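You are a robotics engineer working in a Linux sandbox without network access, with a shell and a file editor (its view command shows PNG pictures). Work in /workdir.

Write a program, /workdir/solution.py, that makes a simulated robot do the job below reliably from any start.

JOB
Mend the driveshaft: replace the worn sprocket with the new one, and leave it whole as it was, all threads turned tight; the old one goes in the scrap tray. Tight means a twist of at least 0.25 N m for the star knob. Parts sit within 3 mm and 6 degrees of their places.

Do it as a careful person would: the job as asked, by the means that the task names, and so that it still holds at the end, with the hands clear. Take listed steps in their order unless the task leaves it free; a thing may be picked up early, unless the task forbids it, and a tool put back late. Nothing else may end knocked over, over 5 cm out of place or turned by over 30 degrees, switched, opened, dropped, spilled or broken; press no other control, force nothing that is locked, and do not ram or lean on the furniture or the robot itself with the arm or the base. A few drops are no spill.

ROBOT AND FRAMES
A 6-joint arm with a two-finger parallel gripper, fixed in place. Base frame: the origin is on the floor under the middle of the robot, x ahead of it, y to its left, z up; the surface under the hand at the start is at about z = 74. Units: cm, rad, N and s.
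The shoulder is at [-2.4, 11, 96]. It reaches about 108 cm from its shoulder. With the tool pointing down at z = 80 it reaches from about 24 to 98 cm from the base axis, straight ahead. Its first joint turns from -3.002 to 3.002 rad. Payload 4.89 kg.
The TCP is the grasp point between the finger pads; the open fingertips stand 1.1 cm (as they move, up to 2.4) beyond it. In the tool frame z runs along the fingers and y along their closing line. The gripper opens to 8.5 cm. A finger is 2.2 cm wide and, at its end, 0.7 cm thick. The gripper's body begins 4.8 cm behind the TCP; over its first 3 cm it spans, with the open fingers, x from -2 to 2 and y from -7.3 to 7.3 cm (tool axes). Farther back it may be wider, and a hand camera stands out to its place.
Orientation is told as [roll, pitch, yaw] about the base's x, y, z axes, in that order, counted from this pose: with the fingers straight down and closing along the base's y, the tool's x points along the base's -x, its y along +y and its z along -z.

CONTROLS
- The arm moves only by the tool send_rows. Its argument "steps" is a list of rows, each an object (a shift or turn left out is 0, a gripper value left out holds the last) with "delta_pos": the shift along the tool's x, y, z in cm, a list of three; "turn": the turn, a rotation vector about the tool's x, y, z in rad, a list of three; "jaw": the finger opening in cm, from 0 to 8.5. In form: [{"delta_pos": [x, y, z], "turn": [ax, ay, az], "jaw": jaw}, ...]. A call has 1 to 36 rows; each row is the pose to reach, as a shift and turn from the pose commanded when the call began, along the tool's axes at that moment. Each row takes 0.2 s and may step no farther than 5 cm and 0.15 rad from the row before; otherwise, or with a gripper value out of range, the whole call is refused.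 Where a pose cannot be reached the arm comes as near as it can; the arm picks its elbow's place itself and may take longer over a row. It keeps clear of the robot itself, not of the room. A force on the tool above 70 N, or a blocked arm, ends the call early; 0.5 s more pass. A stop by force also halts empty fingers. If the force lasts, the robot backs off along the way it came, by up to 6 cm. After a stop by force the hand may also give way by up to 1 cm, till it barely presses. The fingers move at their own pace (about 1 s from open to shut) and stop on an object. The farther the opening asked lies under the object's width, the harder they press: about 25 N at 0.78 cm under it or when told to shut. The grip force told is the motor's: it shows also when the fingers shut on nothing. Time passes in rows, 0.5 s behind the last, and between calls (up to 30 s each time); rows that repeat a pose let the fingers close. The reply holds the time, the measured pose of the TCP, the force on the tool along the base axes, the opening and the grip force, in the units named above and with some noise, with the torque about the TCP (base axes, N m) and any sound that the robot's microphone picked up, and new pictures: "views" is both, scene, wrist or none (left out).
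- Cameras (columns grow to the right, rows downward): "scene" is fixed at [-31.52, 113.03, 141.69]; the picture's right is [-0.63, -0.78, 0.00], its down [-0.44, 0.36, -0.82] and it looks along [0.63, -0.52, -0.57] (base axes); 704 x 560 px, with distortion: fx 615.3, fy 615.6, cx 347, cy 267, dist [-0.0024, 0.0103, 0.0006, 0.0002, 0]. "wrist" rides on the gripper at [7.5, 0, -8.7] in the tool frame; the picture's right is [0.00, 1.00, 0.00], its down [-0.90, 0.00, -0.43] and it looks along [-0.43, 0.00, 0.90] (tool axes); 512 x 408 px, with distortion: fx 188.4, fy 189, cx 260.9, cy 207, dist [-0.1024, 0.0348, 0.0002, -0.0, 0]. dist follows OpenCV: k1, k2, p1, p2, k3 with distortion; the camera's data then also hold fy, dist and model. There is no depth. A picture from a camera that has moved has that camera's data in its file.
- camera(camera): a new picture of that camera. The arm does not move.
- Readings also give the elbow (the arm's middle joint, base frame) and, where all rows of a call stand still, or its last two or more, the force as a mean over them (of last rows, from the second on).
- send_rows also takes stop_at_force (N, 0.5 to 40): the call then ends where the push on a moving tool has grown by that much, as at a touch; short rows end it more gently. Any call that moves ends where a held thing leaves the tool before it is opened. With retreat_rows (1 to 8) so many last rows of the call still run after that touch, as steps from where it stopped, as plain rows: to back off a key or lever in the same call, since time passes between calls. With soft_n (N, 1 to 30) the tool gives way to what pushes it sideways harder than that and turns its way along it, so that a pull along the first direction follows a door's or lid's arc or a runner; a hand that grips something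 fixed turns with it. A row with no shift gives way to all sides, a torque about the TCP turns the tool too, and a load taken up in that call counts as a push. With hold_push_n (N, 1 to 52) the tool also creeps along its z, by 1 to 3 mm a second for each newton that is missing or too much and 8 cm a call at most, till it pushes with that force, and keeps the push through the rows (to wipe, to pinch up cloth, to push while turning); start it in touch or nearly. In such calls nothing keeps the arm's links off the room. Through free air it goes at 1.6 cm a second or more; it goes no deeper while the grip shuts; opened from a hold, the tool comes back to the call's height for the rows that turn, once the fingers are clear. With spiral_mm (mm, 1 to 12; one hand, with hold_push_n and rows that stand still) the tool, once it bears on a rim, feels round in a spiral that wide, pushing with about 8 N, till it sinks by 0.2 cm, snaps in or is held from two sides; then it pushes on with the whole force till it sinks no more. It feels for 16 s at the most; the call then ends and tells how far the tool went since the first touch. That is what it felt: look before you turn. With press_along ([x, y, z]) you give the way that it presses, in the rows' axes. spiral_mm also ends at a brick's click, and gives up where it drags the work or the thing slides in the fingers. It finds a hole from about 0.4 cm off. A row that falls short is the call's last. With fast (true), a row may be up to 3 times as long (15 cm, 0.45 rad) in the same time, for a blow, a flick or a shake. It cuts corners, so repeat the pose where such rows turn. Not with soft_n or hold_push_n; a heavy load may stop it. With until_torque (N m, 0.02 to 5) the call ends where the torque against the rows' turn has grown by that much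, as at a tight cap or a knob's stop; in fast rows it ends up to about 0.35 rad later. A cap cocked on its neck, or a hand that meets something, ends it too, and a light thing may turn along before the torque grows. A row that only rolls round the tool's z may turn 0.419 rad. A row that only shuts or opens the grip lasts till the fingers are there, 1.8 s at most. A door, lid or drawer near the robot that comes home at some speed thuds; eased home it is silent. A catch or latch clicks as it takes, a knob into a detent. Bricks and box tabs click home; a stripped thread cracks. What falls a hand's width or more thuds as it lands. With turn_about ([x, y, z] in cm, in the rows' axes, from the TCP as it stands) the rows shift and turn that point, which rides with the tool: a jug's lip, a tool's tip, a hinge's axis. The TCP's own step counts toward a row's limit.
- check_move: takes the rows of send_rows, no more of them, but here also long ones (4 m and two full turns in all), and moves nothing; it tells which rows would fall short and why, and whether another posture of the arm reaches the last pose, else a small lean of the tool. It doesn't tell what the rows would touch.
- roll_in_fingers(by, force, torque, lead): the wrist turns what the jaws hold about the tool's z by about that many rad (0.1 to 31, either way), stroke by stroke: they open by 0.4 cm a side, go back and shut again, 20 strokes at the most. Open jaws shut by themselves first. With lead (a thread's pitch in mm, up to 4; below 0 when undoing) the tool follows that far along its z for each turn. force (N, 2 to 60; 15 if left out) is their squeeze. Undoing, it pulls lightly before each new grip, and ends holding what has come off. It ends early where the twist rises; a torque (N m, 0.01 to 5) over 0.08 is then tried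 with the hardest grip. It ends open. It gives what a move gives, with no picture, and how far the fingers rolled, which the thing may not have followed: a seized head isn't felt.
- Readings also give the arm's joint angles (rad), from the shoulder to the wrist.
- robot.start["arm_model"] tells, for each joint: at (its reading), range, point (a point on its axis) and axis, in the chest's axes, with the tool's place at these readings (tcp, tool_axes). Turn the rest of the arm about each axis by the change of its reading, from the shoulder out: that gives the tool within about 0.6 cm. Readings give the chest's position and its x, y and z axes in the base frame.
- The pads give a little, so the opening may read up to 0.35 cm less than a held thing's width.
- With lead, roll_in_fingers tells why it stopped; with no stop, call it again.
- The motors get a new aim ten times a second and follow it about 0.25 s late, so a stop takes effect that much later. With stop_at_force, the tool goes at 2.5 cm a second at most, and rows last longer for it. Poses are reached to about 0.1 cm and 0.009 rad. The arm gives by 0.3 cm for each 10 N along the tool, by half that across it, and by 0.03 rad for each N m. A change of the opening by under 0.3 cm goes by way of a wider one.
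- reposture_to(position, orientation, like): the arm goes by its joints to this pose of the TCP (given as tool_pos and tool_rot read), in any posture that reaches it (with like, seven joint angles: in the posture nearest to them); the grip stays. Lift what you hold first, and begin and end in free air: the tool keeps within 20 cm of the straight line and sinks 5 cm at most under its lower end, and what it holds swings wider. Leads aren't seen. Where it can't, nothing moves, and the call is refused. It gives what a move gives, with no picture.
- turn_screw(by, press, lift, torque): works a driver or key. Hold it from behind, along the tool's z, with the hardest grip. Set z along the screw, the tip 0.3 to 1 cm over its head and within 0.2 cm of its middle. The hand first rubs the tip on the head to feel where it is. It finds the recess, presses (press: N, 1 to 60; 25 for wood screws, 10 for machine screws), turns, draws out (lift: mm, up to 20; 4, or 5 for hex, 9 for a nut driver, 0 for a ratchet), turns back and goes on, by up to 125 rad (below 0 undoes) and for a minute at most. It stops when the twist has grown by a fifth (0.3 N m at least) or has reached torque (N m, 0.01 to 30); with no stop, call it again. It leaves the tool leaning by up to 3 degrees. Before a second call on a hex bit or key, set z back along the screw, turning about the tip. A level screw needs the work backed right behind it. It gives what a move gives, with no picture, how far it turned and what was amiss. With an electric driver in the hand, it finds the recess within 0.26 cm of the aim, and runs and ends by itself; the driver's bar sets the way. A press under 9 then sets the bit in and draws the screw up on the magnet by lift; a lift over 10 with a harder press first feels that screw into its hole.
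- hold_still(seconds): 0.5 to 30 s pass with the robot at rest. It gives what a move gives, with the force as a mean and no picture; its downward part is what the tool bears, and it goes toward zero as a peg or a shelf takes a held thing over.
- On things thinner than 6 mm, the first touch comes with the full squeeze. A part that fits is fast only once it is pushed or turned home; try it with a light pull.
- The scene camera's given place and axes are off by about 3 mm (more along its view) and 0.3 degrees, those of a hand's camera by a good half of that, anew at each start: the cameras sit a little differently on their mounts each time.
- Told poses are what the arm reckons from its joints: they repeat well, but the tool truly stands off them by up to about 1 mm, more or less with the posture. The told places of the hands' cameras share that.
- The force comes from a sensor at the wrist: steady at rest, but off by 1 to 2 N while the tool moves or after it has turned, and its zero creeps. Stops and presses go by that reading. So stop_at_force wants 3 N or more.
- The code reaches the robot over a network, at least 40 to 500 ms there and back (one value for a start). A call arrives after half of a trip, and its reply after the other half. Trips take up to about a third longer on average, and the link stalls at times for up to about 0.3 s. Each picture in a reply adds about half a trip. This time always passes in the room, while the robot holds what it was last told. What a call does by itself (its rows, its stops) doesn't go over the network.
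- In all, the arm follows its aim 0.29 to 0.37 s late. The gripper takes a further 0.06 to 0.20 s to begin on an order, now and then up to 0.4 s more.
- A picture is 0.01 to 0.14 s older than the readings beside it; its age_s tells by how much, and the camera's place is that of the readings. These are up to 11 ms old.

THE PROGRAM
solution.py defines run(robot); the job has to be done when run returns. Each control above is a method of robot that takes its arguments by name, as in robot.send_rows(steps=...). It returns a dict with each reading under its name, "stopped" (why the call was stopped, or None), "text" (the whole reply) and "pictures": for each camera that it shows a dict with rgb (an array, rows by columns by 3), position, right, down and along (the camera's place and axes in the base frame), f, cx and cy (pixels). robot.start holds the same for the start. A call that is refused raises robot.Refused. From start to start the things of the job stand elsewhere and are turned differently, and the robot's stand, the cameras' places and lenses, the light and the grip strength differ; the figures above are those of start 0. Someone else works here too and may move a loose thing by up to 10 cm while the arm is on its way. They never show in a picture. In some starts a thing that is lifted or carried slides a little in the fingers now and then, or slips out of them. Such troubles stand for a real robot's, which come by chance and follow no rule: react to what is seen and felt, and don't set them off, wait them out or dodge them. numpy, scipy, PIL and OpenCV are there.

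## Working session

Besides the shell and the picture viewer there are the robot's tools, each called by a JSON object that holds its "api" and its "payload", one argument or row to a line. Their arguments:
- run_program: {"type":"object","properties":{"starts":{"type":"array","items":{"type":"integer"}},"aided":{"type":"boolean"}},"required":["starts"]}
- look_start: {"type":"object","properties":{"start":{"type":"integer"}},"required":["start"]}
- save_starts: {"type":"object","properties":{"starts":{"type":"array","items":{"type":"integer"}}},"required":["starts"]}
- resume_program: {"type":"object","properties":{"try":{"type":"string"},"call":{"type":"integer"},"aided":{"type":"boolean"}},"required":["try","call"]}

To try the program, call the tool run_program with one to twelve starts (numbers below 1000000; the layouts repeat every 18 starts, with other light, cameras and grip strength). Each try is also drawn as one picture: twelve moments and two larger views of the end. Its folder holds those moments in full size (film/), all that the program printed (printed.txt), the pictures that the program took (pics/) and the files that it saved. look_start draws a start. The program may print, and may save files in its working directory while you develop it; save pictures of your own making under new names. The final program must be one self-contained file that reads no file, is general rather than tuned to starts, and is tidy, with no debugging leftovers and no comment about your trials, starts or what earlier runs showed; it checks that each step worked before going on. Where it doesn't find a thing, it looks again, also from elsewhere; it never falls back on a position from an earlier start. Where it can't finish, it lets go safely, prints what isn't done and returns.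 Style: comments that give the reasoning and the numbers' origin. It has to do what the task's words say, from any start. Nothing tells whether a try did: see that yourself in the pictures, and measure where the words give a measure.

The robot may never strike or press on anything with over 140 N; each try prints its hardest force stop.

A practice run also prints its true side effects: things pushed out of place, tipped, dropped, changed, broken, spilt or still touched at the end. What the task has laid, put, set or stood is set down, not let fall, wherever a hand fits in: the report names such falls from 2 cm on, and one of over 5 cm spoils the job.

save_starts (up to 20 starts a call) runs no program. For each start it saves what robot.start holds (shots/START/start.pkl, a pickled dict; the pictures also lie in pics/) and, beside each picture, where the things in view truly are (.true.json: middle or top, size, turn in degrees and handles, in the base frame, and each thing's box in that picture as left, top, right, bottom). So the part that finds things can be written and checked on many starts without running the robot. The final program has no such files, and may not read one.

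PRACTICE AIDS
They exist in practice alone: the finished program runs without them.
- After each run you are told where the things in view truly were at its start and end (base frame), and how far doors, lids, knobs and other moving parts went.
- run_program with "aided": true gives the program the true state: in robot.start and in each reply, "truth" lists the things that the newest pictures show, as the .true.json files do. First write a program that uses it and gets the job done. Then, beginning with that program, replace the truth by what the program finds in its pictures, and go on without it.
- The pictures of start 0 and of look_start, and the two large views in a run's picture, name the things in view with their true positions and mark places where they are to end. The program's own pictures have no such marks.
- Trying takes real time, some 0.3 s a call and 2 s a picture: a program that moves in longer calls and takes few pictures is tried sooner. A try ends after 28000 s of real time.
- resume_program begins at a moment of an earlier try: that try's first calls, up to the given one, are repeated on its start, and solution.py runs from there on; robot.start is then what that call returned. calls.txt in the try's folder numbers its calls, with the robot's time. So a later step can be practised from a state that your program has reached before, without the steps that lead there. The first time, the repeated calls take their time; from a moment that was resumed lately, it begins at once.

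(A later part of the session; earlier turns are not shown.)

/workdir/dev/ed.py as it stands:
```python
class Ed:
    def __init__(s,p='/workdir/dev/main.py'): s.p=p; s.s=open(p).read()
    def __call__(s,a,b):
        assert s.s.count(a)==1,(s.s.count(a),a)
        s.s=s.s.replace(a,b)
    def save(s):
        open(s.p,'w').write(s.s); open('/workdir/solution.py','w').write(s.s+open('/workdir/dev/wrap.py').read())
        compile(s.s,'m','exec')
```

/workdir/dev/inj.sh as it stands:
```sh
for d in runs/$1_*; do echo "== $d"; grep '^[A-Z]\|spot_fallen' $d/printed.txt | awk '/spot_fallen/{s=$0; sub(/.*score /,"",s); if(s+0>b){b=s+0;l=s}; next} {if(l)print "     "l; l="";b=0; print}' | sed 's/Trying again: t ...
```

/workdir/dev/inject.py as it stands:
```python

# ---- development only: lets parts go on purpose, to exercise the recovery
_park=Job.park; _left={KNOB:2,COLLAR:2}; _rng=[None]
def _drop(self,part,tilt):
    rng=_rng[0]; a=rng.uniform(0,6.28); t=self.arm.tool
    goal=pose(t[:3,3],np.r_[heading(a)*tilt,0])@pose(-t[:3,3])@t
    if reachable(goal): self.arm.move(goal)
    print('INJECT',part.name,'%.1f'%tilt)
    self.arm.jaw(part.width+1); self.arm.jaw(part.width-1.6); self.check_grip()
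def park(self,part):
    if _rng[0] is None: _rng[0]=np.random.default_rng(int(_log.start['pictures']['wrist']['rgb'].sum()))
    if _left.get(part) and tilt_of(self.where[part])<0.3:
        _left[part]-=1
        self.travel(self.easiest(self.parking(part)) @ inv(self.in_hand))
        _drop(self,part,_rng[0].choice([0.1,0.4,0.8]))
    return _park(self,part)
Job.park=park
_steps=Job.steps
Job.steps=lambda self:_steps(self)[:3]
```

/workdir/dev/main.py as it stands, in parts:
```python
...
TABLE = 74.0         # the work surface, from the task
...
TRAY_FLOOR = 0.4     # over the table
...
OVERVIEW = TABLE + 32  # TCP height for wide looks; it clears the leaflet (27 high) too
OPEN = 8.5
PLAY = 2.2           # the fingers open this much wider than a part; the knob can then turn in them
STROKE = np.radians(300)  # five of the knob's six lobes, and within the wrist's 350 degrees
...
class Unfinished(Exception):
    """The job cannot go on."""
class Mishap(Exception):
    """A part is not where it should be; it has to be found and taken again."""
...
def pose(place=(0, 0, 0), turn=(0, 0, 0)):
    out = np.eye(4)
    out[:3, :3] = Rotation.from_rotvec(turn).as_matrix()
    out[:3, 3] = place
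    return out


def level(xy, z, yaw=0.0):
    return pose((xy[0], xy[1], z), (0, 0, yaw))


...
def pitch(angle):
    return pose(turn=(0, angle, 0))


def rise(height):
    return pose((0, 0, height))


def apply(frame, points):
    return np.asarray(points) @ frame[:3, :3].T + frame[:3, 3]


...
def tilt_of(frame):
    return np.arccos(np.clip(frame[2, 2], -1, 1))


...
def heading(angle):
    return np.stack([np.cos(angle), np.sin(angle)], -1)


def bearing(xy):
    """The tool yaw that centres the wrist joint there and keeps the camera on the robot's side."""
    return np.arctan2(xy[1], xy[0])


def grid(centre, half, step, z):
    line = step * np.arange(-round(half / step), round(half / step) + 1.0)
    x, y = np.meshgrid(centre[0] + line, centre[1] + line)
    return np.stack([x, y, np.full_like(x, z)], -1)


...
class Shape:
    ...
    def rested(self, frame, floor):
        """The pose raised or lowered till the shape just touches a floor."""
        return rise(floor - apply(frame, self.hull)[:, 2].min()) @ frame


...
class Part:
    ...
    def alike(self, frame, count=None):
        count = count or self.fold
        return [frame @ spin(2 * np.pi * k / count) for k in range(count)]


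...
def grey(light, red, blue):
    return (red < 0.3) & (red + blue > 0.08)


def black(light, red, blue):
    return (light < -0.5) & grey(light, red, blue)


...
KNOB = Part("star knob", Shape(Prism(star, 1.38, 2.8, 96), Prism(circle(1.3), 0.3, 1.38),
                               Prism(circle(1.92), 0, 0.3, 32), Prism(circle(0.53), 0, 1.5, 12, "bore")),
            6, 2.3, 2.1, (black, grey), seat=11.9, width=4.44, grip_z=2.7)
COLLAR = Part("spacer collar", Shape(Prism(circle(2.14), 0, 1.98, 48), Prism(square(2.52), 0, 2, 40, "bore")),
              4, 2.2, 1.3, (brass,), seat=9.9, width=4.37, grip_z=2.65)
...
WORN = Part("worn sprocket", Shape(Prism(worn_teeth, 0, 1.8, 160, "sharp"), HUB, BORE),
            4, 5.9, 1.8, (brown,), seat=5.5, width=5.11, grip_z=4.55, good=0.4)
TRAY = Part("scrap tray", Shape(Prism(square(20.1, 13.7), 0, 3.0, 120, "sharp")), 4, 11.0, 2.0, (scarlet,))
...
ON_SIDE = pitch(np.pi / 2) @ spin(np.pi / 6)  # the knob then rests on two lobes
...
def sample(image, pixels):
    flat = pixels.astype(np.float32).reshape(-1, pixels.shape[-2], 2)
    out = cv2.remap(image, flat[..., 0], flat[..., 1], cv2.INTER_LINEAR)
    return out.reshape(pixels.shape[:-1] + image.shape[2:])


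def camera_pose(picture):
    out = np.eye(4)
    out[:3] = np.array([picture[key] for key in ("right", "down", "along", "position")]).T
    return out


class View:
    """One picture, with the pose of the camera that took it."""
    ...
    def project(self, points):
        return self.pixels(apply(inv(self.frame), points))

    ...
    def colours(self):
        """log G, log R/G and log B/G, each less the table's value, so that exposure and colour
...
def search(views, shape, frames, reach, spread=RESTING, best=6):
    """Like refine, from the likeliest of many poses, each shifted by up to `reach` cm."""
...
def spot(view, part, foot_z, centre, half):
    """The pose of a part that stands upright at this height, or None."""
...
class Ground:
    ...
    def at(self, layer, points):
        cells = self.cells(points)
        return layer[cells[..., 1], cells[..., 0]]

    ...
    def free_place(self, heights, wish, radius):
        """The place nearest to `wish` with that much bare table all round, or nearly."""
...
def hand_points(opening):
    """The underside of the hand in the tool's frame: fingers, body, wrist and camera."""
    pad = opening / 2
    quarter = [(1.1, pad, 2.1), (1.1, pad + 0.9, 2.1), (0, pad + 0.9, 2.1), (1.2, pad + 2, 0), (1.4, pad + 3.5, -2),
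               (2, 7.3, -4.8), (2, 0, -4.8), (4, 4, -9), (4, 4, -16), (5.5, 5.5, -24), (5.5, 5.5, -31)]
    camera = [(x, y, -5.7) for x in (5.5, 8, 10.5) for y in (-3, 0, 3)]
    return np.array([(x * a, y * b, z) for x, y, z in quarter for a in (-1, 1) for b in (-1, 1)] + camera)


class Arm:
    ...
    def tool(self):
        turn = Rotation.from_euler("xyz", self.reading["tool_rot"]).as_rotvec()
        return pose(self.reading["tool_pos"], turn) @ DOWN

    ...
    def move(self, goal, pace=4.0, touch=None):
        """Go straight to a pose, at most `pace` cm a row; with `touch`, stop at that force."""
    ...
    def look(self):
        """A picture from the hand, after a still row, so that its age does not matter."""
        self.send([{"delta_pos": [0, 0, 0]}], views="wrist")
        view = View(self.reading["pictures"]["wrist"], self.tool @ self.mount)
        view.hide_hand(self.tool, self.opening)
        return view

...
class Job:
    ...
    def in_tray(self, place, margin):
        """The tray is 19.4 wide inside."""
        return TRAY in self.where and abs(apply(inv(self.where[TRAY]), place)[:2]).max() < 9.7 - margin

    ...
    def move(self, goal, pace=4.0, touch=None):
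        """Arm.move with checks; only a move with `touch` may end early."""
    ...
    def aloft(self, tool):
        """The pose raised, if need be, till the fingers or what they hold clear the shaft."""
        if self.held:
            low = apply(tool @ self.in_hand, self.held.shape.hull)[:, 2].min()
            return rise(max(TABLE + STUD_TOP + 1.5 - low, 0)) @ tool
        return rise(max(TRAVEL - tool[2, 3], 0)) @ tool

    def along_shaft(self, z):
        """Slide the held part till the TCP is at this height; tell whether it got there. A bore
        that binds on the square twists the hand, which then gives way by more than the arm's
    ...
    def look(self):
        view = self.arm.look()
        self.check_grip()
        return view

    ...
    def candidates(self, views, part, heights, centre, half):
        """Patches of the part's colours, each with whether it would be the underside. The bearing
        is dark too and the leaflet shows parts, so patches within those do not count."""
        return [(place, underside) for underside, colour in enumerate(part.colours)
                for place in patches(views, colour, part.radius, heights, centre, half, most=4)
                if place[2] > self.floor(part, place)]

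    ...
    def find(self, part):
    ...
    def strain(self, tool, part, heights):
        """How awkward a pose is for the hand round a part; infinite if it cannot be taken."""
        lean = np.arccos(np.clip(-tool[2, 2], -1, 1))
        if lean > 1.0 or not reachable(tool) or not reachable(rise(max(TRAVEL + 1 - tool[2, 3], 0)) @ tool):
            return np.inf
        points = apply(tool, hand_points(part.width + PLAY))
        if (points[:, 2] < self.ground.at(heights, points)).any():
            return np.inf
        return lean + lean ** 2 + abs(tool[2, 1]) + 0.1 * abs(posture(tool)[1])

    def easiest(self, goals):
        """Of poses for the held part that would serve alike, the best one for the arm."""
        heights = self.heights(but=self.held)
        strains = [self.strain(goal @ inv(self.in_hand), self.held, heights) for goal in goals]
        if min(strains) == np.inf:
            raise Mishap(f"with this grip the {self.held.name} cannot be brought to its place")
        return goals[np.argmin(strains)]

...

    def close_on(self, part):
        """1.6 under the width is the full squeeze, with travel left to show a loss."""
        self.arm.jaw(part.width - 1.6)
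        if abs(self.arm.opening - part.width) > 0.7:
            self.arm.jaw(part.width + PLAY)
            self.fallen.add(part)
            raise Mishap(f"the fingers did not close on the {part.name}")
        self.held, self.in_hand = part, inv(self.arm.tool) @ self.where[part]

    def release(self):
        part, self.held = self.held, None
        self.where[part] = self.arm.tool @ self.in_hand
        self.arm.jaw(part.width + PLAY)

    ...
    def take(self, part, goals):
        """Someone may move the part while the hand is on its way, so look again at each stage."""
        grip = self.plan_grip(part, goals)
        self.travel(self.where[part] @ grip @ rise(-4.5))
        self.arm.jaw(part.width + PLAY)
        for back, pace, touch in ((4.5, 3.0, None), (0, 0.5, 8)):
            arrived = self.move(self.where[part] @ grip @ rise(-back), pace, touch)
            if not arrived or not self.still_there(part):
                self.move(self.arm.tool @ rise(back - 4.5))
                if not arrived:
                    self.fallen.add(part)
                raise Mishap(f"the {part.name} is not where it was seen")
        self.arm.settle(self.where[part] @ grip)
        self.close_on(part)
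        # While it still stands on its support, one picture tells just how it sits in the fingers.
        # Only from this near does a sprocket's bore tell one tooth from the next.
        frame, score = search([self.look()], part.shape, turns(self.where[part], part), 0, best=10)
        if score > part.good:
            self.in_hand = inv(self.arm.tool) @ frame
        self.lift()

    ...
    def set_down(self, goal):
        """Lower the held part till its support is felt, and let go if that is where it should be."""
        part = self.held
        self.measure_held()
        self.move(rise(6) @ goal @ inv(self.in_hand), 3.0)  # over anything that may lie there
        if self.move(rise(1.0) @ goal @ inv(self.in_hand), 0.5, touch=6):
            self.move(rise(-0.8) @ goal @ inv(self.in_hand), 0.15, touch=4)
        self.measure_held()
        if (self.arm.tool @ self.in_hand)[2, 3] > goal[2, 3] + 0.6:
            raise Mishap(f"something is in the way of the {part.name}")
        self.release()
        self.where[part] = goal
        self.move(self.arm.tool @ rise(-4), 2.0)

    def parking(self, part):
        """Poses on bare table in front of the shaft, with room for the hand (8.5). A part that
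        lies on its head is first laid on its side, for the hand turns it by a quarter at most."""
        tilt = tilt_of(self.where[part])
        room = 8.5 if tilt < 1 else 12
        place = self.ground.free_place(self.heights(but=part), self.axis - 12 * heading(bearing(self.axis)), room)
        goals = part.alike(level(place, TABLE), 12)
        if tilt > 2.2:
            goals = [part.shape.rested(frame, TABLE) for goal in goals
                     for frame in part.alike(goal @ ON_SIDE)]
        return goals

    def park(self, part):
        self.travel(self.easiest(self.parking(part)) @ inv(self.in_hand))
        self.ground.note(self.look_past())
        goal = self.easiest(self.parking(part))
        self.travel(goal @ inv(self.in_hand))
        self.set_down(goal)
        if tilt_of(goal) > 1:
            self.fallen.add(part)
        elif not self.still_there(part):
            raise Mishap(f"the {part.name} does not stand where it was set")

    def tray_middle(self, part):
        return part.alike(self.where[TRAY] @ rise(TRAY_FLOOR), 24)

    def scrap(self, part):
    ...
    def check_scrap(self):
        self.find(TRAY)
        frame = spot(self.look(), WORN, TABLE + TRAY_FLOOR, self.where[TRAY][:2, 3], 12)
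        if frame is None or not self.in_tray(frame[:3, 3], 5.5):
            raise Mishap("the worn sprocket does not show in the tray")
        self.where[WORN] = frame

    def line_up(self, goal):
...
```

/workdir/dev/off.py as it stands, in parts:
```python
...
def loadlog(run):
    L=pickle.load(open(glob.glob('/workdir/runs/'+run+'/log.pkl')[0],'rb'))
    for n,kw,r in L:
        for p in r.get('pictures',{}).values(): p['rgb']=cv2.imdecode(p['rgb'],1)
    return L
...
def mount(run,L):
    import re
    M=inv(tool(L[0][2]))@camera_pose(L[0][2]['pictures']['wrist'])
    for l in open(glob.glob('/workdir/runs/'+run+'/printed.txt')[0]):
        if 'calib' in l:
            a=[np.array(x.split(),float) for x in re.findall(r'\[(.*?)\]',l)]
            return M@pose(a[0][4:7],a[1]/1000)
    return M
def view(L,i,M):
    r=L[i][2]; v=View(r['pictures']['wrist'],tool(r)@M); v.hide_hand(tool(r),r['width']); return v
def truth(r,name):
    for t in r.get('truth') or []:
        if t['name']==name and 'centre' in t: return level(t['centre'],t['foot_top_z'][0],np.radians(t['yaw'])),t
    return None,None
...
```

{"api": "run_program", "payload": {
  "starts": [0,1,3,4,5,8],
  "aided": true
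}}

```text
start 0: the program ran to its end; ended at 233 s after 102 calls; force stops 0; side effects: none; picture: runs/017_start0/film.png
truly, at the start (base frame, cm): new sprocket middle [36.5, 43.2, 76.2], turned 131.0 degrees; spacer collar middle [39.2, 60.5, 84.9], turned -45.0 degrees; star knob middle [39.2, 60.5, 87.3], turned -45.0 degrees; worn sprocket middle [39.2, 60.5, 81.7], turned -45.0 degrees; scrap tray top [18.4, 86.3, 74.4], turned -45.0 degrees
truly, at the end (base frame, cm): new sprocket middle [36.6, 43.0, 76.2], turned 131.0 degrees; spacer collar middle [39.2, 60.5, 84.9], turned -45.0 degrees; star knob middle [33.4, 52.6, 76.0], turned -49.0 degrees; worn sprocket middle [39.2, 60.5, 81.7], turned -45.0 degrees; scrap tray top [18.4, 86.3, 74.4], turned -45.0 degrees

start 1: the program ran to its end; ended at 692 s after 225 calls; force stops 0; side effects: drive knob on the floor; picture: runs/017_start1/film.png
truly, at the start (base frame, cm): new sprocket middle [48.8, 39.2, 76.2], turned 102.0 degrees; spacer collar middle [35.7, 56.9, 84.9], turned -45.0 degrees; star knob middle [35.7, 56.9, 87.3], turned -45.0 degrees; worn sprocket middle [35.7, 56.9, 81.7], turned -45.0 degrees; scrap tray top [14.8, 82.7, 74.4], turned -45.0 degrees
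truly, at the end (base frame, cm): new sprocket middle [48.8, 39.2, 76.2], turned 102.0 degrees; spacer collar middle [35.7, 56.9, 84.9], turned -45.0 degrees; worn sprocket middle [35.7, 56.9, 81.7], turned -45.0 degrees; scrap tray top [14.8, 82.7, 74.4], turned -45.0 degrees; leaflet middle [43.2, 90.4, 87.3], turned -47.0 degrees

start 3: the program ran to its end; ended at 380 s after 146 calls; force stops 0; side effects: none; picture: runs/017_start3/film.png
truly, at the start (base frame, cm): new sprocket middle [70.8, 37.2, 76.2], turned -14.0 degrees; spacer collar middle [46.3, 53.4, 84.9], turned -45.0 degrees; star knob middle [46.3, 53.4, 87.3], turned -45.0 degrees; worn sprocket middle [46.3, 53.4, 81.7], turned -45.0 degrees; scrap tray top [25.5, 79.2, 74.4], turned -45.0 degrees
truly, at the end (base frame, cm): new sprocket middle [70.8, 37.2, 76.2], turned -14.0 degrees; spacer collar middle [46.3, 53.4, 84.9], turned -45.0 degrees; star knob middle [33.8, 39.7, 76.2], turned -57.0 degrees; worn sprocket middle [46.3, 53.4, 81.7], turned -45.0 degrees; scrap tray top [25.5, 79.2, 74.4], turned -45.0 degrees

start 4: the program ran to its end; ended at 277 s after 110 calls; force stops 0; side effects: none; picture: runs/017_start4/film.png
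truly, at the start (base frame, cm): new sprocket middle [70.8, 54.5, 76.2], turned -113.0 degrees; spacer collar middle [53.4, 67.5, 84.9], turned -45.0 degrees; star knob middle [53.4, 67.5, 87.3], turned -45.0 degrees; worn sprocket middle [53.4, 67.5, 81.7], turned -45.0 degrees; scrap tray top [32.5, 93.3, 74.4], turned -45.0 degrees
truly, at the end (base frame, cm): spacer collar middle [53.4, 67.5, 84.9], turned -45.0 degrees; star knob middle [23.0, 85.2, 76.2], turned 112.0 degrees; worn sprocket middle [53.4, 67.5, 81.7], turned -45.0 degrees; scrap tray top [32.5, 93.3, 74.4], turned -45.0 degrees; scrap tray middle [32.5, 93.3, 75.5], turned -45.0 degrees

start 5: the program ran to its end; ended at 483 s after 206 calls; force stops 0; side effects: none; picture: runs/017_start5/film.png
truly, at the start (base frame, cm): new sprocket middle [60.8, 65.2, 76.2], turned 22.0 degrees; spacer collar middle [39.3, 67.5, 84.9], turned -45.0 degrees; star knob middle [39.3, 67.5, 87.3], turned -45.0 degrees; worn sprocket middle [39.3, 67.5, 81.7], turned -45.0 degrees; scrap tray top [18.4, 93.3, 74.4], turned -45.0 degrees
truly, at the end (base frame, cm): new sprocket middle [60.8, 65.2, 76.2], turned 22.0 degrees; spacer collar middle [39.3, 67.5, 84.9], turned -45.0 degrees; star knob middle [27.2, 51.2, 75.4], turned -150.0 degrees; worn sprocket middle [39.3, 67.5, 81.7], turned -45.0 degrees; scrap tray top [18.4, 93.3, 74.4], turned -45.0 degrees

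start 8: the program ran to its end; ended at 605 s after 235 calls; force stops 0; side effects: none; picture: runs/017_start8/film.png
truly, at the start (base frame, cm): new sprocket middle [67.7, 41.4, 76.2], turned -51.0 degrees; spacer collar middle [53.4, 60.4, 84.9], turned -45.0 degrees; star knob middle [53.4, 60.4, 87.3], turned -45.0 degrees; worn sprocket middle [53.4, 60.4, 81.7], turned -45.0 degrees; scrap tray top [32.5, 86.3, 74.4], turned -45.0 degrees
truly, at the end (base frame, cm): new sprocket middle [67.7, 41.4, 76.2], turned -51.0 degrees; spacer collar middle [53.4, 60.5, 84.9], turned -46.0 degrees; star knob middle [41.3, 46.3, 76.2], turned -63.0 degrees; worn sprocket middle [53.4, 60.5, 81.7], turned -46.0 degrees; scrap tray top [32.5, 86.3, 74.4], turned -45.0 degrees
```

```bash
cd /workdir && sh dev/inj.sh 017
```

```text
== runs/017_start0
INJECT star knob 0.8
     0.69 [33.14 52.43 77.25] y13.1 t164.8 | true [33.4, 52.6, 76.0] foot 74.0 y-49.0 t166
Stopped: the star knob lies so that it cannot be gripped. Not done: take the star knob off; take the spacer collar off.
== runs/017_start1
INJECT star knob 0.1
     0.67 [29.57 56.92 74.99] y-124.6 t80.4 | true [69.7, 12.9, 2.2] foot -1.1 y150.0 t90
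Stopped: the star knob lies so that it cannot be gripped. Not done: take the star knob off; take the spacer collar off.
== runs/017_start3
INJECT star knob 0.8
     0.75 [16.26 39.69 76.87] y165.3 t178.5 | true [16.3, 39.7, 75.4] foot 74.0 y-16.0 t180
Stopped: the star knob lies so that it cannot be gripped. Not done: take the star knob off; take the spacer collar off.
== runs/017_start4
INJECT star knob 0.4
     0.66 [48.69 65.32 77.12] y-132.9 t97.9 | true [23.0, 85.2, 76.2] foot 72.9 y112.0 t90
Stopped: the star knob lies so that it cannot be gripped. Not done: take the star knob off; take the spacer collar off.
== runs/017_start5
INJECT star knob 0.4
     0.68 [32.58 53.3  76.18] y153.7 t90.0 | true [31.2, 53.9, 76.2] foot 72.9 y-117.0 t90
INJECT star knob 0.4
     0.78 [32.71 59.52 76.8 ] y-32.6 t180.0 | true [32.6, 59.5, 75.4] foot 74.0 y87.0 t180
Trying again: something is in the way of the star knob.
      6 Trying again: with this grip the star knob cannot be brought to its place.
Stopped: the star knob could not be brought to its place. Not done: take the star knob off; take the spacer collar off.
== runs/017_start8
INJECT star knob 0.4
     0.77 [42.77 26.04 76.8 ] y-39.6 t180.0 | true [42.8, 26.1, 75.4] foot 74.0 y-40.0 t180
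star knob is not where it was seen.
     0.69 [40.06 45.63 76.13] y26.1 t92.5 | true [41.3, 46.3, 76.2] foot 72.9 y-63.0 t90
star knob is not where it was seen.
     0.71 [40.04 45.59 76.36] y26.1 t92.3 | true [41.3, 46.3, 76.2] foot 72.9 y-63.0 t90
star knob is not where it was seen.
     0.68 [40.02 45.61 76.25] y26.5 t91.6 | true [41.3, 46.3, 76.2] foot 72.9 y-63.0 t90
star knob is not where it was seen.
     0.68 [40.03 45.6  76.29] y9.6 t91.6 | true [41.3, 46.3, 76.2] foot 72.9 y-63.0 t90
Stopped: the star knob lies so that it cannot be gripped. Not done: take the star knob off; take the spacer collar off.
```

```bash
cd /workdir && grep -B12 -A2 'in the way' runs/017_start5/printed.txt | cut -c1-200; echo; grep -B7 -m1 'not where' runs/017_start8/printed.txt | cut -c1-200; echo;  grep -B5 'Stopped' runs/017_start3/printed.txt | cut -c1-200; cat /tmp/t2s.txt | cut -c1-110
```

```text
#193 take>lift t456 [25.99, 49.37, 91.69] [-0.002, -0.695, 1.056] F [0.0, 0.0, -1.2] Tz -0.02 w 4.99 17.2  
#194 park>park>travel t460 [27.89, 52.43, 91.01] [0.002, 0.871, 1.051] F [-0.4, 3.3, 5.8] Tz 0.27 w 4.99 43.9  
#195 park>look_past>look>look t461 [27.89, 52.44, 91.02] [0.002, 0.871, 1.051] F [-0.6, 3.6, 5.6] Tz 0.3 w 4.99 43.7  
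#196 park>park>travel t463 [27.8, 52.45, 91.01] [0.002, 0.871, 1.051] F [-0.5, 3.8, 5.5] Tz 0.3 w 4.99 43.9  
#197 set_down>measure_held>look>look t465 [27.81, 52.45, 91.0] [0.002, 0.871, 1.051] F [-0.5, 3.7, 5.6] Tz 0.28 w 4.99 44.2  
    fit star knob park>set_down>measure_held>refine score 0.36 [27.39 51.44 89.34] y-90.8 t0.2 | true [27.0, 51.0, 90.0] foot 87.4 y-153.0 t23
#198 park>park>set_down t467 [27.85, 52.44, 82.65] [0.002, 0.876, 1.051] F [-0.7, 3.4, 5.6] Tz 0.31 w 4.99 43.6  
#199 park>park>set_down t470 [27.82, 52.43, 77.65] [-0.01, 0.874, 1.042] F [-0.2, 0.2, -0.3] Tz 0.03 w 4.99 43.7  
#200 park>park>set_down t472 [27.93, 52.39, 77.02] [-0.01, 0.874, 1.042] F [-0.3, 0.1, 0.6] Tz 0.02 w 4.99 43.5 STOP stopped in row 8: the force on the tool changed by as much as was asked; the comman
#201 park>park>set_down>wait t474 [27.93, 52.39, 77.02] [-0.01, 0.874, 1.042] F [-0.3, -0.3, 0.3] Tz 0.0 w 4.99 43.8  
#202 set_down>measure_held>look>look t475 [27.93, 52.39, 77.02] [-0.01, 0.874, 1.042] F [-0.2, -0.2, 0.4] Tz 0.0 w 4.99 43.7  
    fit star knob park>set_down>measure_held>refine score 0.43 [27.55 51.35 75.4 ] y-92.1 t0.3 | true [27.1, 51.0, 76.0] foot 73.4 y-152.0 t23
Trying again: something is in the way of the star knob.
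Trying again: with this grip the star knob cannot be brought to its place.
Trying again: with this grip the star knob cannot be brought to its place.

#159 take>travel t408 [45.52, 48.57, 92.94] [-0.002, 0.873, 0.483] F [-4.4, -0.9, -1.5] Tz 0.17 w 6.72 0.2  
#160 take>jaw t409 [45.53, 48.58, 92.94] [-0.002, 0.873, 0.483] F [-4.3, -0.7, -2.0] Tz 0.2 w 6.72 0.0  
#161 take t412 [45.54, 48.58, 79.99] [-0.002, 0.873, 0.483] F [-4.2, -0.9, -1.7] Tz 0.15 w 6.72 0.2  
#162 take>still_there>look>look t412 [45.54, 48.58, 80.0] [-0.002, 0.873, 0.483] F [-4.3, -0.8, -1.9] Tz 0.16 w 6.72 0.0  
    fit star knob take>still_there>recognise>refine score 0.85 [40.03 45.67 76.18] y27.2 t90.0 | true [41.3, 46.3, 76.2] foot 72.9 y-63.0 t90
#163 take t414 [45.31, 48.44, 79.83] [0.0, 0.864, 0.485] F [-0.6, -0.9, 2.0] Tz -0.02 w 6.72 0.0 STOP stopped in row 3: the force on the tool changed by as much as was asked; the commanded pose now li
#164 take t415 [48.39, 50.03, 82.73] [-0.002, 0.871, 0.483] F [0.5, -0.4, -0.1] Tz -0.06 w 6.72 0.0  
Trying again: the star knob is not where it was seen.

    search star knob find>examine>spot_fallen>search score 0.33 [34.29 40.04 74.  ] y62.0 t0.0 | true [33.8, 39.7, 76.2] foot 74.0 y-57.0 t90
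    search star knob find>examine>spot_fallen>search score 0.29 [34.05 40.83 76.8 ] y-52.3 t180.0 | true [33.8, 39.7, 76.2] foot 74.0 y-57.0 t90
    search star knob find>examine>spot_fallen>search score 0.68 [32.61 38.96 76.18] y33.4 t90.0 | true [33.8, 39.7, 76.2] foot 74.0 y-57.0 t90
    search star knob find>examine>spot_fallen>search score 0.72 [32.61 38.89 76.27] y31.8 t92.3 | true [33.8, 39.7, 76.2] foot 74.0 y-57.0 t90
    search star knob find>examine>spot_fallen>search score 0.70 [32.62 38.87 76.31] y17.1 t91.9 | true [33.8, 39.7, 76.2] foot 74.0 y-57.0 t90
Stopped: the star knob lies so that it cannot be gripped. Not done: take the star knob off; take the spacer collar off.
0 201 new  z2.2 d32 tilt 180 | p0 0.9 err 0.06 tilt 180 sc 0.91 34s
1 197 new  z2.2 d24 tilt 180 | p0 1.0 err 0.06 tilt 180 sc 0.90 34s
11 211 new  z3.6 d12 tilt 14 | p0 1.6 err 0.09 tilt 14 sc 0.82 34s
11 228 new  z2.2 d15 tilt 180 | p0 1.8 err 0.09 tilt 180 sc 0.88 33s
12 211 new  z2.2 d36 tilt 180 | p0 1.1 err 0.07 tilt 180 sc 0.88 33s
14 180 new  z13.2 d2 tilt 46 | (3.4 0.21) NONE
15 182 new  z2.2 d25 tilt 180 | p0 0.9 err 0.07 tilt 180 sc 0.89 36s
16 203 new  z2.2 d24 tilt 180 | p0 1.9 err 0.02 tilt 180 sc 0.91 41s
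2 227 new  z3.1 d13 tilt 9 | p0 0.6 err 0.02 tilt 9 sc 0.83 45s
2 244 new  z3.5 d12 tilt 13 | p0 1.6 err 0.07 tilt 13 sc 0.82 34s
3 216 new  z13.0 d1 tilt 22 | p0 1.2 err 0.06 tilt 22 sc 0.80 39s
6 194 new  z2.2 d25 tilt 180 | p0 1.8 err 0.04 tilt 180 sc 0.90 131s
9 195 new  z2.2 d27 tilt 180 | p0 1.0 err 0.05 tilt 180 sc 0.91 74s
0 149 worn z2.7 d14 tilt 5 | p0 1.9 err 0.03 tilt 4 sc 0.69 35s
0 177 worn z2.6 d38 tilt 180 | p0 0.7 err 0.04 tilt 178 sc 0.67 41s
11 157 worn z2.8 d12 tilt 5 | p0 1.9 err 0.12 tilt 5 sc 0.66 36s
11 174 worn z2.6 d33 tilt 0 | p0 1.7 err 0.40 tilt 0 sc 0.74 43s
14 150 worn z3.7 d17 tilt 15 | p0 3.0 err 0.14 tilt 15 sc 0.68 67s
15 137 worn z2.8 d12 tilt 5 | p0 1.9 err 0.06 tilt 5 sc 0.62 30s
16 150 worn z2.7 d13 tilt 5 | p0 1.9 err 0.07 tilt 5 sc 0.67 106s
16 178 worn z2.6 d32 tilt 0 | p0 1.8 err 0.41 tilt 0 sc 0.74 50s
17 149 worn z13.4 d2 tilt 41 | p0 2.9 err 0.07 tilt 41 sc 0.55 55s
2 163 worn z2.7 d13 tilt 5 | p0 1.8 err 0.11 tilt 5 sc 0.64 33s
2 180 worn z3.9 d30 tilt 12 | p0 2.0 err 0.08 tilt 12 sc 0.57 31s
2 197 worn z4.4 d26 tilt 18 | p0 1.5 err 0.08 tilt 17 sc 0.55 31s
3 165 worn z4.0 d29 tilt 13 | p0 3.1 err 0.06 tilt 12 sc 0.62 31s
3 182 worn z2.8 d12 tilt 5 | p0 1.9 err 0.01 tilt 4 sc 0.64 31s
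6 168 worn z2.4 d23 tilt 176 | p0 0.8 err 0.13 tilt 175 sc 0.67 85s
```

```bash
cd /workdir && cat > /tmp/v.py <<'E'
import sys,re,os; sys.path.insert(0,'dev')
from off import *
K=[];B=[]
for d in sorted(glob.glob('runs/01[345]_*'))[::2]:
    run=os.path.basename(d)
    L=loadlog(run); M=mount(run,L); T=open('runs/%s/printed.txt'%run).read().split('\n')
    i=[int(l[1:].split()[0]) for l in T if re.search(' find>look>look',l)][3:]
    axis=np.array([t for t in L[0][2]['truth'] if t['name']=='worn sprocket'][0]['centre'][:2])
    k=[];b=[]
    for j in i:
        v=view(L,j,M); col=np.dstack(v.colours()); f,t=truth(L[j][2],'star knob')
        if t:
            p=v.project(grid(f[:2,3],1.2,.3,f[2,3]+2.8)); k+=list(sample(col,p)[sample(v.clear,p)>.99])
        p=v.project(grid(axis,4.5,.5,76.)); c=sample(col,p)[sample(v.clear,p)>.99]; b+=list(c[black(*c.T)]) if len(c) else []
    p=L[0][2]['pictures']['scene']; v=View(p,camera_pose(p)); s=sample(np.dstack(v.colours()),v.project(grid(axis,1,.3,88.4))).reshape(-1,3)
    k=np.array(k);b=np.array(b)
    print(run[9:],'knob',np.percentile(k[:,2]-k[:,1],[50,95]),'scene',np.percentile(s[:,2]-s[:,1],[50,95]),'bearing',np.percentile(b[:,2]-b[:,1],[25,50,75]) if len(b) else '')
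E
python /tmp/v.py
```

```text
10 knob [-0.05 -0.03] scene [-0.03 -0.01] bearing [0.03 0.19 0.26]
24 knob [-0.05 -0.04] scene [-0.04 -0.02] bearing [0.04 0.21 0.33]
32 knob [-0.05 -0.04] scene [-0.03 -0.02] bearing [0.1  0.24 0.33]
34 knob [-0.05 -0.03] scene [-0.03 -0.01] bearing [0.04 0.23 0.32]
37 knob [-0.03 -0.02] scene [-0.02 -0.  ] bearing [0.03 0.3  0.36]
44 knob [-0.04 -0.03] scene [-0.02 -0.  ] bearing [0.04 0.27 0.33]
100 knob [-0.04 -0.03] scene [-0.04 -0.02] bearing [0.08 0.22 0.26]
102 knob [-0.04 -0.03] scene [-0.04 -0.02] bearing [0.06 0.27 0.33]
104 knob [-0.05 -0.03] scene [-0.03 -0.02] bearing [0.11 0.27 0.34]
106 knob [-0.04 -0.02] scene [-0.03 -0.03] bearing [0.06 0.24 0.3 ]
108 knob [-0.04 -0.01] scene [-0.05 -0.03] bearing [0.03 0.25 0.34]
110 knob [-0.04 -0.02] scene [-0.03 -0.02] bearing [0.21 0.3  0.38]
111 knob [-0.04 -0.03] scene [-0.04 -0.02] bearing [0.19 0.28 0.34]
113 knob [-0.04 -0.03] scene [-0.02 -0.01] bearing [0.1  0.25 0.34]
115 knob [-0.04 -0.01] scene [-0.04 -0.03] bearing [0.07 0.2  0.27]
117 knob [-0.04 -0.03] scene [-0.03 -0.02] bearing [0.1  0.3  0.36]
119 knob [-0.05 -0.04] scene [-0.04 -0.03] bearing [0.15 0.29 0.35]
121 knob [-0.04 -0.03] scene [-0.03 -0.01] bearing [0.02 0.22 0.3 ]
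```

```bash
cd /workdir && python - <<'E'
import sys; sys.path.insert(0,'dev')
from ed import Ed
rep=Ed()
rep("    return (red < 0.3) & (red + blue > 0.08)\n","    return (red < 0.3) & (red + blue > 0.08) & (blue - red < 0.1)\n")
rep("""The bearing
        is dark too and the leaflet shows parts, so patches within those do not count.""","""The stand
        has shadows and the leaflet shows parts, so patches within those do not count.""")
rep("""    quarter = [(1.1, pad, 2.1), (1.1, pad + 0.9, 2.1), (0, pad + 0.9, 2.1), (1.2, pad + 2, 0), (1.4, pad + 3.5, -2),
               (2, 7.3, -4.8), (2, 0, -4.8), (4, 4, -9), (4, 4, -16), (5.5, 5.5, -24), (5.5, 5.5, -31)]
""","""    quarter = [(1.1, pad, 2.1), (1.1, pad + 0.9, 2.1), (0, pad + 0.9, 2.1), (1.2, pad + 2, 0), (1.4, pad + 3.5, -2)]
    quarter += [(2.5, y, -4.3) for y in (1.3, 4.5, 7.8)]
    quarter += [(r, y, -z) for r, z in ((4, 9), (4, 12), (4, 16), (5.5, 24), (5.5, 31)) for y in (0, r)]
""")
rep("""        points = apply(tool, hand_points(part.width + PLAY))
        if (points[:, 2] < self.ground.at(heights, points)).any():
""","""        points = apply(tool, hand_points(part.width + PLAY)) - np.linspace(0, APPROACH * tool[:3, 2], 4)[:, None]
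        if (points[..., 2] < self.ground.at(heights, points)).any():
""")
rep("OPEN = 8.5\n","APPROACH = 4.5       # the last stretch to a part goes along the fingers, which are that long\nOPEN = 8.5\n")
rep("grip @ rise(-4.5))","grip @ rise(-APPROACH))")
rep("((4.5, 3.0, None), (0, 0.5, 8))","((APPROACH, 3.0, None), (0, 0.5, 8))")
rep("rise(back - 4.5)","rise(back - APPROACH)")
rep("self.arm.tool @ rise(-4), 2.0","self.arm.tool @ rise(-APPROACH), 2.0")
a=rep.s.index("    def easiest("); b=rep.s.index("    def close_on(")
rep.s=rep.s[:a]+'''    def costs(self, goals, grip, part, heights):
        """The nearer to upright a goal is, the better; among like ones the strain decides."""
        return [5 * tilt_of(goal) + self.strain(goal @ grip, part, heights) for goal in goals]

    def easiest(self, goals):
        """Of poses for the held part that would serve, the best one."""
        costs = self.costs(goals, inv(self.in_hand), self.held, self.heights(but=self.held))
        if min(costs) == np.inf:
            raise Mishap(f"with this grip the {self.held.name} cannot be brought to its place")
        return goals[np.argmin(costs)]

    def grips(self, part):
        tilt = tilt_of(self.where[part])
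        if part is WORN and tilt > 2:  # on its hub, it is held between the bore and the teeth
            return [frame @ pose((0, 3.7, -0.5)) for frame in part.alike(np.eye(4))]
        ways, leans = np.arange(0, 360, 15), np.arange(-55, 60, 5)
        if part is KNOB:  # upright, it is held over two pairs of lobes, else from tip to tip
            ways, leans = np.arange(0, 360, 60) + 30 * (tilt > 1), np.arange(-180, 180, 5)
        return [part.grip(turn, lean) for turn in np.radians(ways) for lean in np.radians(leans)]

    def plan_grip(self, part, goals):
        """The grip that suits both the part's present pose and one of its next."""
        heights, best, least = self.heights(but=part), None, np.inf
        starts = [(self.strain(self.where[part] @ grip, part, heights), grip) for grip in self.grips(part)]
        for strain, grip in sorted(starts, key=lambda start: start[0]):
            total = strain + min(self.costs(goals, grip, part, heights)) if strain < least else np.inf
            if total < least:
                best, least = grip, total
        if best is None:
            raise Unfinished(f"the {part.name} lies so that it cannot be gripped")
        return best

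'''+rep.s[b:]
rep("""        if (self.arm.tool @ self.in_hand)[2, 3] > goal[2, 3] + 0.6:""","""        if (self.arm.tool @ self.in_hand)[2, 3] > goal[2, 3] + 1.5:  # the flattest part is 1.8 high""")
a=rep.s.index("    def parking("); b=rep.s.index("    def park(")
rep.s=rep.s[:a]+'''    def parking(self, part):
        """Poses on bare table in front of the shaft, with room for the hand. The hand turns a
        toppled part by a quarter at most, so that may have to lie on its side or head once more;
        on its side it points past the shaft, which leaves room at both its ends."""
        toppled = tilt_of(self.where[part]) > 1
        wish = self.axis - 12 * heading(bearing(self.axis))
        place = self.ground.free_place(self.heights(but=part), wish, 12 if toppled else 8.5)
        goals = part.alike(level(place, TABLE), 12)
        if toppled:
            goals += [goal @ pitch(np.pi) for goal in goals]
        if toppled and part in (KNOB, COLLAR):
            for end in part.alike(level(place, TABLE, bearing(place - self.axis) + np.pi / 2), 2):
                goals += part.alike(end @ ON_SIDE, 6 if part is KNOB else 24)
        return [part.shape.rested(goal, TABLE) for goal in goals]

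'''+rep.s[b:]
rep("""    def tray_middle(self, part):
        return part.alike(self.where[TRAY] @ rise(TRAY_FLOOR), 24)
""","""    def free_hand(self):
        \"\"\"Set down what is held: on a free place if that can be done, else straight below.\"\"\"
        for _ in range(3):
            with suppress(Mishap, Unfinished):
                if self.held:
                    self.park(self.held)
        if self.held:
            self.fallen.add(self.held)
            self.arm.move(rise(TABLE - self.arm.tool[2, 3]) @ self.arm.tool, 0.4, touch=5)
            self.release()

    def tray_middle(self, part):
        either_way_up = self.where[TRAY] @ pitch(np.pi * (tilt_of(self.where[part]) > 2))
        return part.alike(part.shape.rested(either_way_up, TABLE + TRAY_FLOOR), 24)
""")
rep("""        frame = spot(self.look(), WORN, TABLE + TRAY_FLOOR, self.where[TRAY][:2, 3], 12)
        if frame is None or not self.in_tray(frame[:3, 3], 5.5):
            raise Mishap("the worn sprocket does not show in the tray")
        self.where[WORN] = frame
""","""        self.find(WORN)
        if not self.in_tray(self.where[WORN][:3, 3], 5.5):
            raise Mishap("the worn sprocket is not in the tray")
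""")
rep("""                if self.held:
                    self.park(part)
                self.find(part)
                frame = self.where[part]
                # Only from a level stand is the grip known well enough for the shaft.
                askew = tilt_of(frame) > (0.001 if places == self.seats else 1)
""","""                self.free_hand()
                self.find(part)
                frame = self.where[part]
                # Only from a level stand is the grip known well enough for the shaft.
                askew = part is not WORN and tilt_of(frame) > 0.001
""")
rep("""        if self.held:
            with suppress(Unfinished, Mishap):
                self.park(self.held)
        if self.held:
            self.arm.move(rise(TABLE - self.arm.tool[2, 3]) @ self.arm.tool, 0.4, touch=5)
            self.release()
        with suppress(Mishap):""","""        self.free_hand()
        with suppress(Mishap):""")
rep.save()
E
sed -i 's/_left={KNOB:2,COLLAR:2}/_left={KNOB:1,COLLAR:2}/; s/    if reachable(goal): self.arm.move(goal)/    goal=rise(-7)@goal\n    if reachable(goal): self.arm.move(goal)/; s/\[0.1,0.4,0.8\]/[0.5,0.8]/' dev/inject.py
cat dev/main.py dev/wrap.py dev/inject.py > solution.py
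```

```text
(no output)
```

{"api": "run_program", "payload": {
  "starts": [0,1,3,4,5,8],
  "aided": true
}}

```text
start 0: the program ran to its end; ended at 408 s after 199 calls; force stops 0; side effects: none; picture: runs/018_start0/film.png
truly, at the start (base frame, cm): new sprocket middle [36.5, 43.2, 76.2], turned 131.0 degrees; spacer collar middle [39.2, 60.5, 84.9], turned -45.0 degrees; star knob middle [39.2, 60.5, 87.3], turned -45.0 degrees; worn sprocket middle [39.2, 60.5, 81.7], turned -45.0 degrees; scrap tray top [18.4, 86.3, 74.4], turned -45.0 degrees
truly, at the end (base frame, cm): new sprocket middle [36.5, 43.2, 76.2], turned 131.0 degrees; spacer collar middle [21.2, 41.9, 75.0], turned -90.0 degrees; star knob middle [23.8, 52.5, 75.4], turned 180.0 degrees; worn sprocket middle [39.2, 60.5, 81.7], turned -45.0 degrees; scrap tray top [18.4, 86.3, 74.4], turned -45.0 degrees

start 1: the program ran to its end; ended at 603 s after 292 calls; force stops 0; side effects: none; picture: runs/018_start1/film.png
truly, at the start (base frame, cm): new sprocket middle [48.8, 39.2, 76.2], turned 102.0 degrees; spacer collar middle [35.7, 56.9, 84.9], turned -45.0 degrees; star knob middle [35.7, 56.9, 87.3], turned -45.0 degrees; worn sprocket middle [35.7, 56.9, 81.7], turned -45.0 degrees; scrap tray top [14.8, 82.7, 74.4], turned -45.0 degrees
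truly, at the end (base frame, cm): new sprocket middle [48.8, 39.2, 76.2], turned 102.0 degrees; spacer collar middle [18.2, 51.4, 75.0], turned 150.0 degrees; star knob middle [27.3, 36.1, 75.4], turned 119.0 degrees; worn sprocket middle [35.7, 56.9, 81.7], turned -45.0 degrees; scrap tray top [14.8, 82.7, 74.4], turned -45.0 degrees; scrap tray middle [14.8, 82.7, 75.5], turned -45.0 degrees

start 3: the program ran to its end; ended at 542 s after 236 calls; force stops 0; side effects: none; picture: runs/018_start3/film.png
truly, at the start (base frame, cm): new sprocket middle [70.8, 37.2, 76.2], turned -14.0 degrees; spacer collar middle [46.3, 53.4, 84.9], turned -45.0 degrees; star knob middle [46.3, 53.4, 87.3], turned -45.0 degrees; worn sprocket middle [46.3, 53.4, 81.7], turned -45.0 degrees; scrap tray top [25.5, 79.2, 74.4], turned -45.0 degrees
truly, at the end (base frame, cm): new sprocket middle [70.8, 37.2, 76.2], turned -14.0 degrees; spacer collar middle [43.9, 34.4, 75.0], turned -30.0 degrees; star knob middle [35.4, 41.3, 75.4], turned -29.0 degrees; worn sprocket middle [46.3, 53.4, 81.7], turned -45.0 degrees; scrap tray top [25.5, 79.2, 74.4], turned -45.0 degrees

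start 4: the program ran to its end; ended at 532 s after 239 calls; force stops 0; side effects: none; picture: runs/018_start4/film.png
truly, at the start (base frame, cm): new sprocket middle [70.8, 54.5, 76.2], turned -113.0 degrees; spacer collar middle [53.4, 67.5, 84.9], turned -45.0 degrees; star knob middle [53.4, 67.5, 87.3], turned -45.0 degrees; worn sprocket middle [53.4, 67.5, 81.7], turned -45.0 degrees; scrap tray top [32.5, 93.3, 74.4], turned -45.0 degrees
truly, at the end (base frame, cm): new sprocket middle [70.8, 54.5, 76.2], turned -113.0 degrees; spacer collar middle [52.0, 48.5, 75.0], turned -60.0 degrees; star knob middle [42.9, 55.0, 75.4], turned -90.0 degrees; worn sprocket middle [53.4, 67.5, 81.7], turned -45.0 degrees; scrap tray top [32.5, 93.3, 74.4], turned -45.0 degrees

start 5: the program ran to its end; ended at 467 s after 231 calls; force stops 0; side effects: none; picture: runs/018_start5/film.png
truly, at the start (base frame, cm): new sprocket middle [60.8, 65.2, 76.2], turned 22.0 degrees; spacer collar middle [39.3, 67.5, 84.9], turned -45.0 degrees; star knob middle [39.3, 67.5, 87.3], turned -45.0 degrees; worn sprocket middle [39.3, 67.5, 81.7], turned -45.0 degrees; scrap tray top [18.4, 93.3, 74.4], turned -45.0 degrees
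truly, at the end (base frame, cm): new sprocket middle [60.8, 65.2, 76.2], turned 22.0 degrees; spacer collar middle [39.7, 48.4, 75.0], turned -63.0 degrees; star knob middle [29.8, 54.0, 75.4], turned -180.0 degrees; worn sprocket middle [39.3, 67.5, 81.7], turned -45.0 degrees; scrap tray top [18.4, 93.3, 74.4], turned -45.0 degrees; leaflet middle [44.3, 98.7, 87.3], turned -44.0 degrees

start 8: the program ran to its end; ended at 679 s after 317 calls; force stops 0; side effects: none; picture: runs/018_start8/film.png
truly, at the start (base frame, cm): new sprocket middle [67.7, 41.4, 76.2], turned -51.0 degrees; spacer collar middle [53.4, 60.4, 84.9], turned -45.0 degrees; star knob middle [53.4, 60.4, 87.3], turned -45.0 degrees; worn sprocket middle [53.4, 60.4, 81.7], turned -45.0 degrees; scrap tray top [32.5, 86.3, 74.4], turned -45.0 degrees
truly, at the end (base frame, cm): new sprocket middle [67.7, 41.4, 76.2], turned -51.0 degrees; spacer collar middle [50.9, 41.4, 75.0], turned -31.0 degrees; star knob middle [42.4, 48.4, 75.4], turned -30.0 degrees; worn sprocket middle [53.4, 60.4, 81.7], turned -45.0 degrees; scrap tray top [32.5, 86.3, 74.4], turned -45.0 degrees
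```

```bash
cd /workdir && sh dev/inj.sh 018
```

```text
== runs/018_start0
INJECT star knob 0.8
     0.80 [24.67 55.47 74.  ] y-13.5 t0.0 | true [24.7, 55.5, 75.4] foot 74.0 y167.0 t0
INJECT spacer collar 0.5
     0.95 [21.61 40.6  74.  ] y98.0 t0.0 | true [21.6, 40.6, 75.0] foot 74.0 y-82.0 t0
INJECT spacer collar 0.5
     0.95 [23.42 38.28 74.  ] y88.0 t0.0 | true [23.4, 38.3, 75.0] foot 74.0 y-92.0 t0
The drive shaft is mended.
== runs/018_start1
INJECT star knob 0.5
     0.78 [17.62 48.44 76.89] y-129.9 t179.1 | true [17.6, 48.4, 75.4] foot 74.0 y-11.0 t180
INJECT spacer collar 0.5
     0.93 [21.56 45.78 74.  ] y9.4 t0.0 | true [21.5, 45.8, 75.0] foot 74.0 y99.0 t180
INJECT spacer collar 0.8
     0.94 [12.11 41.82 74.  ] y46.8 t0.0 | true [12.1, 41.8, 75.0] foot 74.0 y137.0 t0
The drive shaft is mended.
== runs/018_start3
INJECT star knob 0.8
     0.71 [23.09 55.91 76.18] y45.2 t90.0 | true [24.1, 56.9, 76.2] foot 72.9 y-45.0 t90
INJECT spacer collar 0.5
     0.93 [45.63 38.94 75.85] y-132.0 t176.5 | true [45.7, 38.9, 75.0] foot 74.0 y-42.0 t0
INJECT spacer collar 0.8
     0.93 [47.76 35.71 73.91] y134.9 t7.3 | true [47.6, 35.9, 75.0] foot 74.0 y-44.0 t0
The drive shaft is mended.
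== runs/018_start4
INJECT star knob 0.8
     0.74 [31.53 74.01 76.12] y-141.2 t89.7 | true [30.4, 73.1, 76.2] foot 74.0 y-51.0 t90
INJECT spacer collar 0.8
     0.94 [54.79 47.9  75.8 ] y-62.8 t167.2 | true [54.8, 47.9, 75.0] foot 74.0 y-63.0 t0
INJECT spacer collar 0.8
     0.94 [54.82 49.71 74.  ] y37.1 t0.0 | true [54.8, 49.7, 75.0] foot 74.0 y-53.0 t0
The drive shaft is mended.
== runs/018_start5
INJECT star knob 0.5
     0.76 [17.63 65.48 74.  ] y-12.0 t0.0 | true [17.6, 65.4, 75.4] foot 74.0 y168.0 t0
     0.86 [39.82 68.05 86.77] y-44.8 t160.0 | true [39.5, 67.8, 85.9] foot 84.1 y-45.0 t21
Stopped: the spacer collar was not found. Not done: take the spacer collar off.
== runs/018_start8
INJECT star knob 0.8
     0.75 [35.55 55.62 77.  ] y-132.3 t178.6 | true [35.6, 55.6, 75.4] foot 74.0 y46.0 t180
     0.72 [39.88 45.83 76.24] y-45.2 t91.2 | true [40.9, 44.9, 76.2] foot 72.9 y-135.0 t90
INJECT spacer collar 0.5
     0.95 [51.08 42.36 74.  ] y-8.0 t0.0 | true [51.1, 42.4, 75.0] foot 74.0 y-98.0 t0
INJECT spacer collar 0.8
     0.89 [59.58 44.48 74.  ] y34.5 t0.0 | true [59.6, 44.5, 75.0] foot 74.0 y-55.0 t180
The drive shaft is mended.
```

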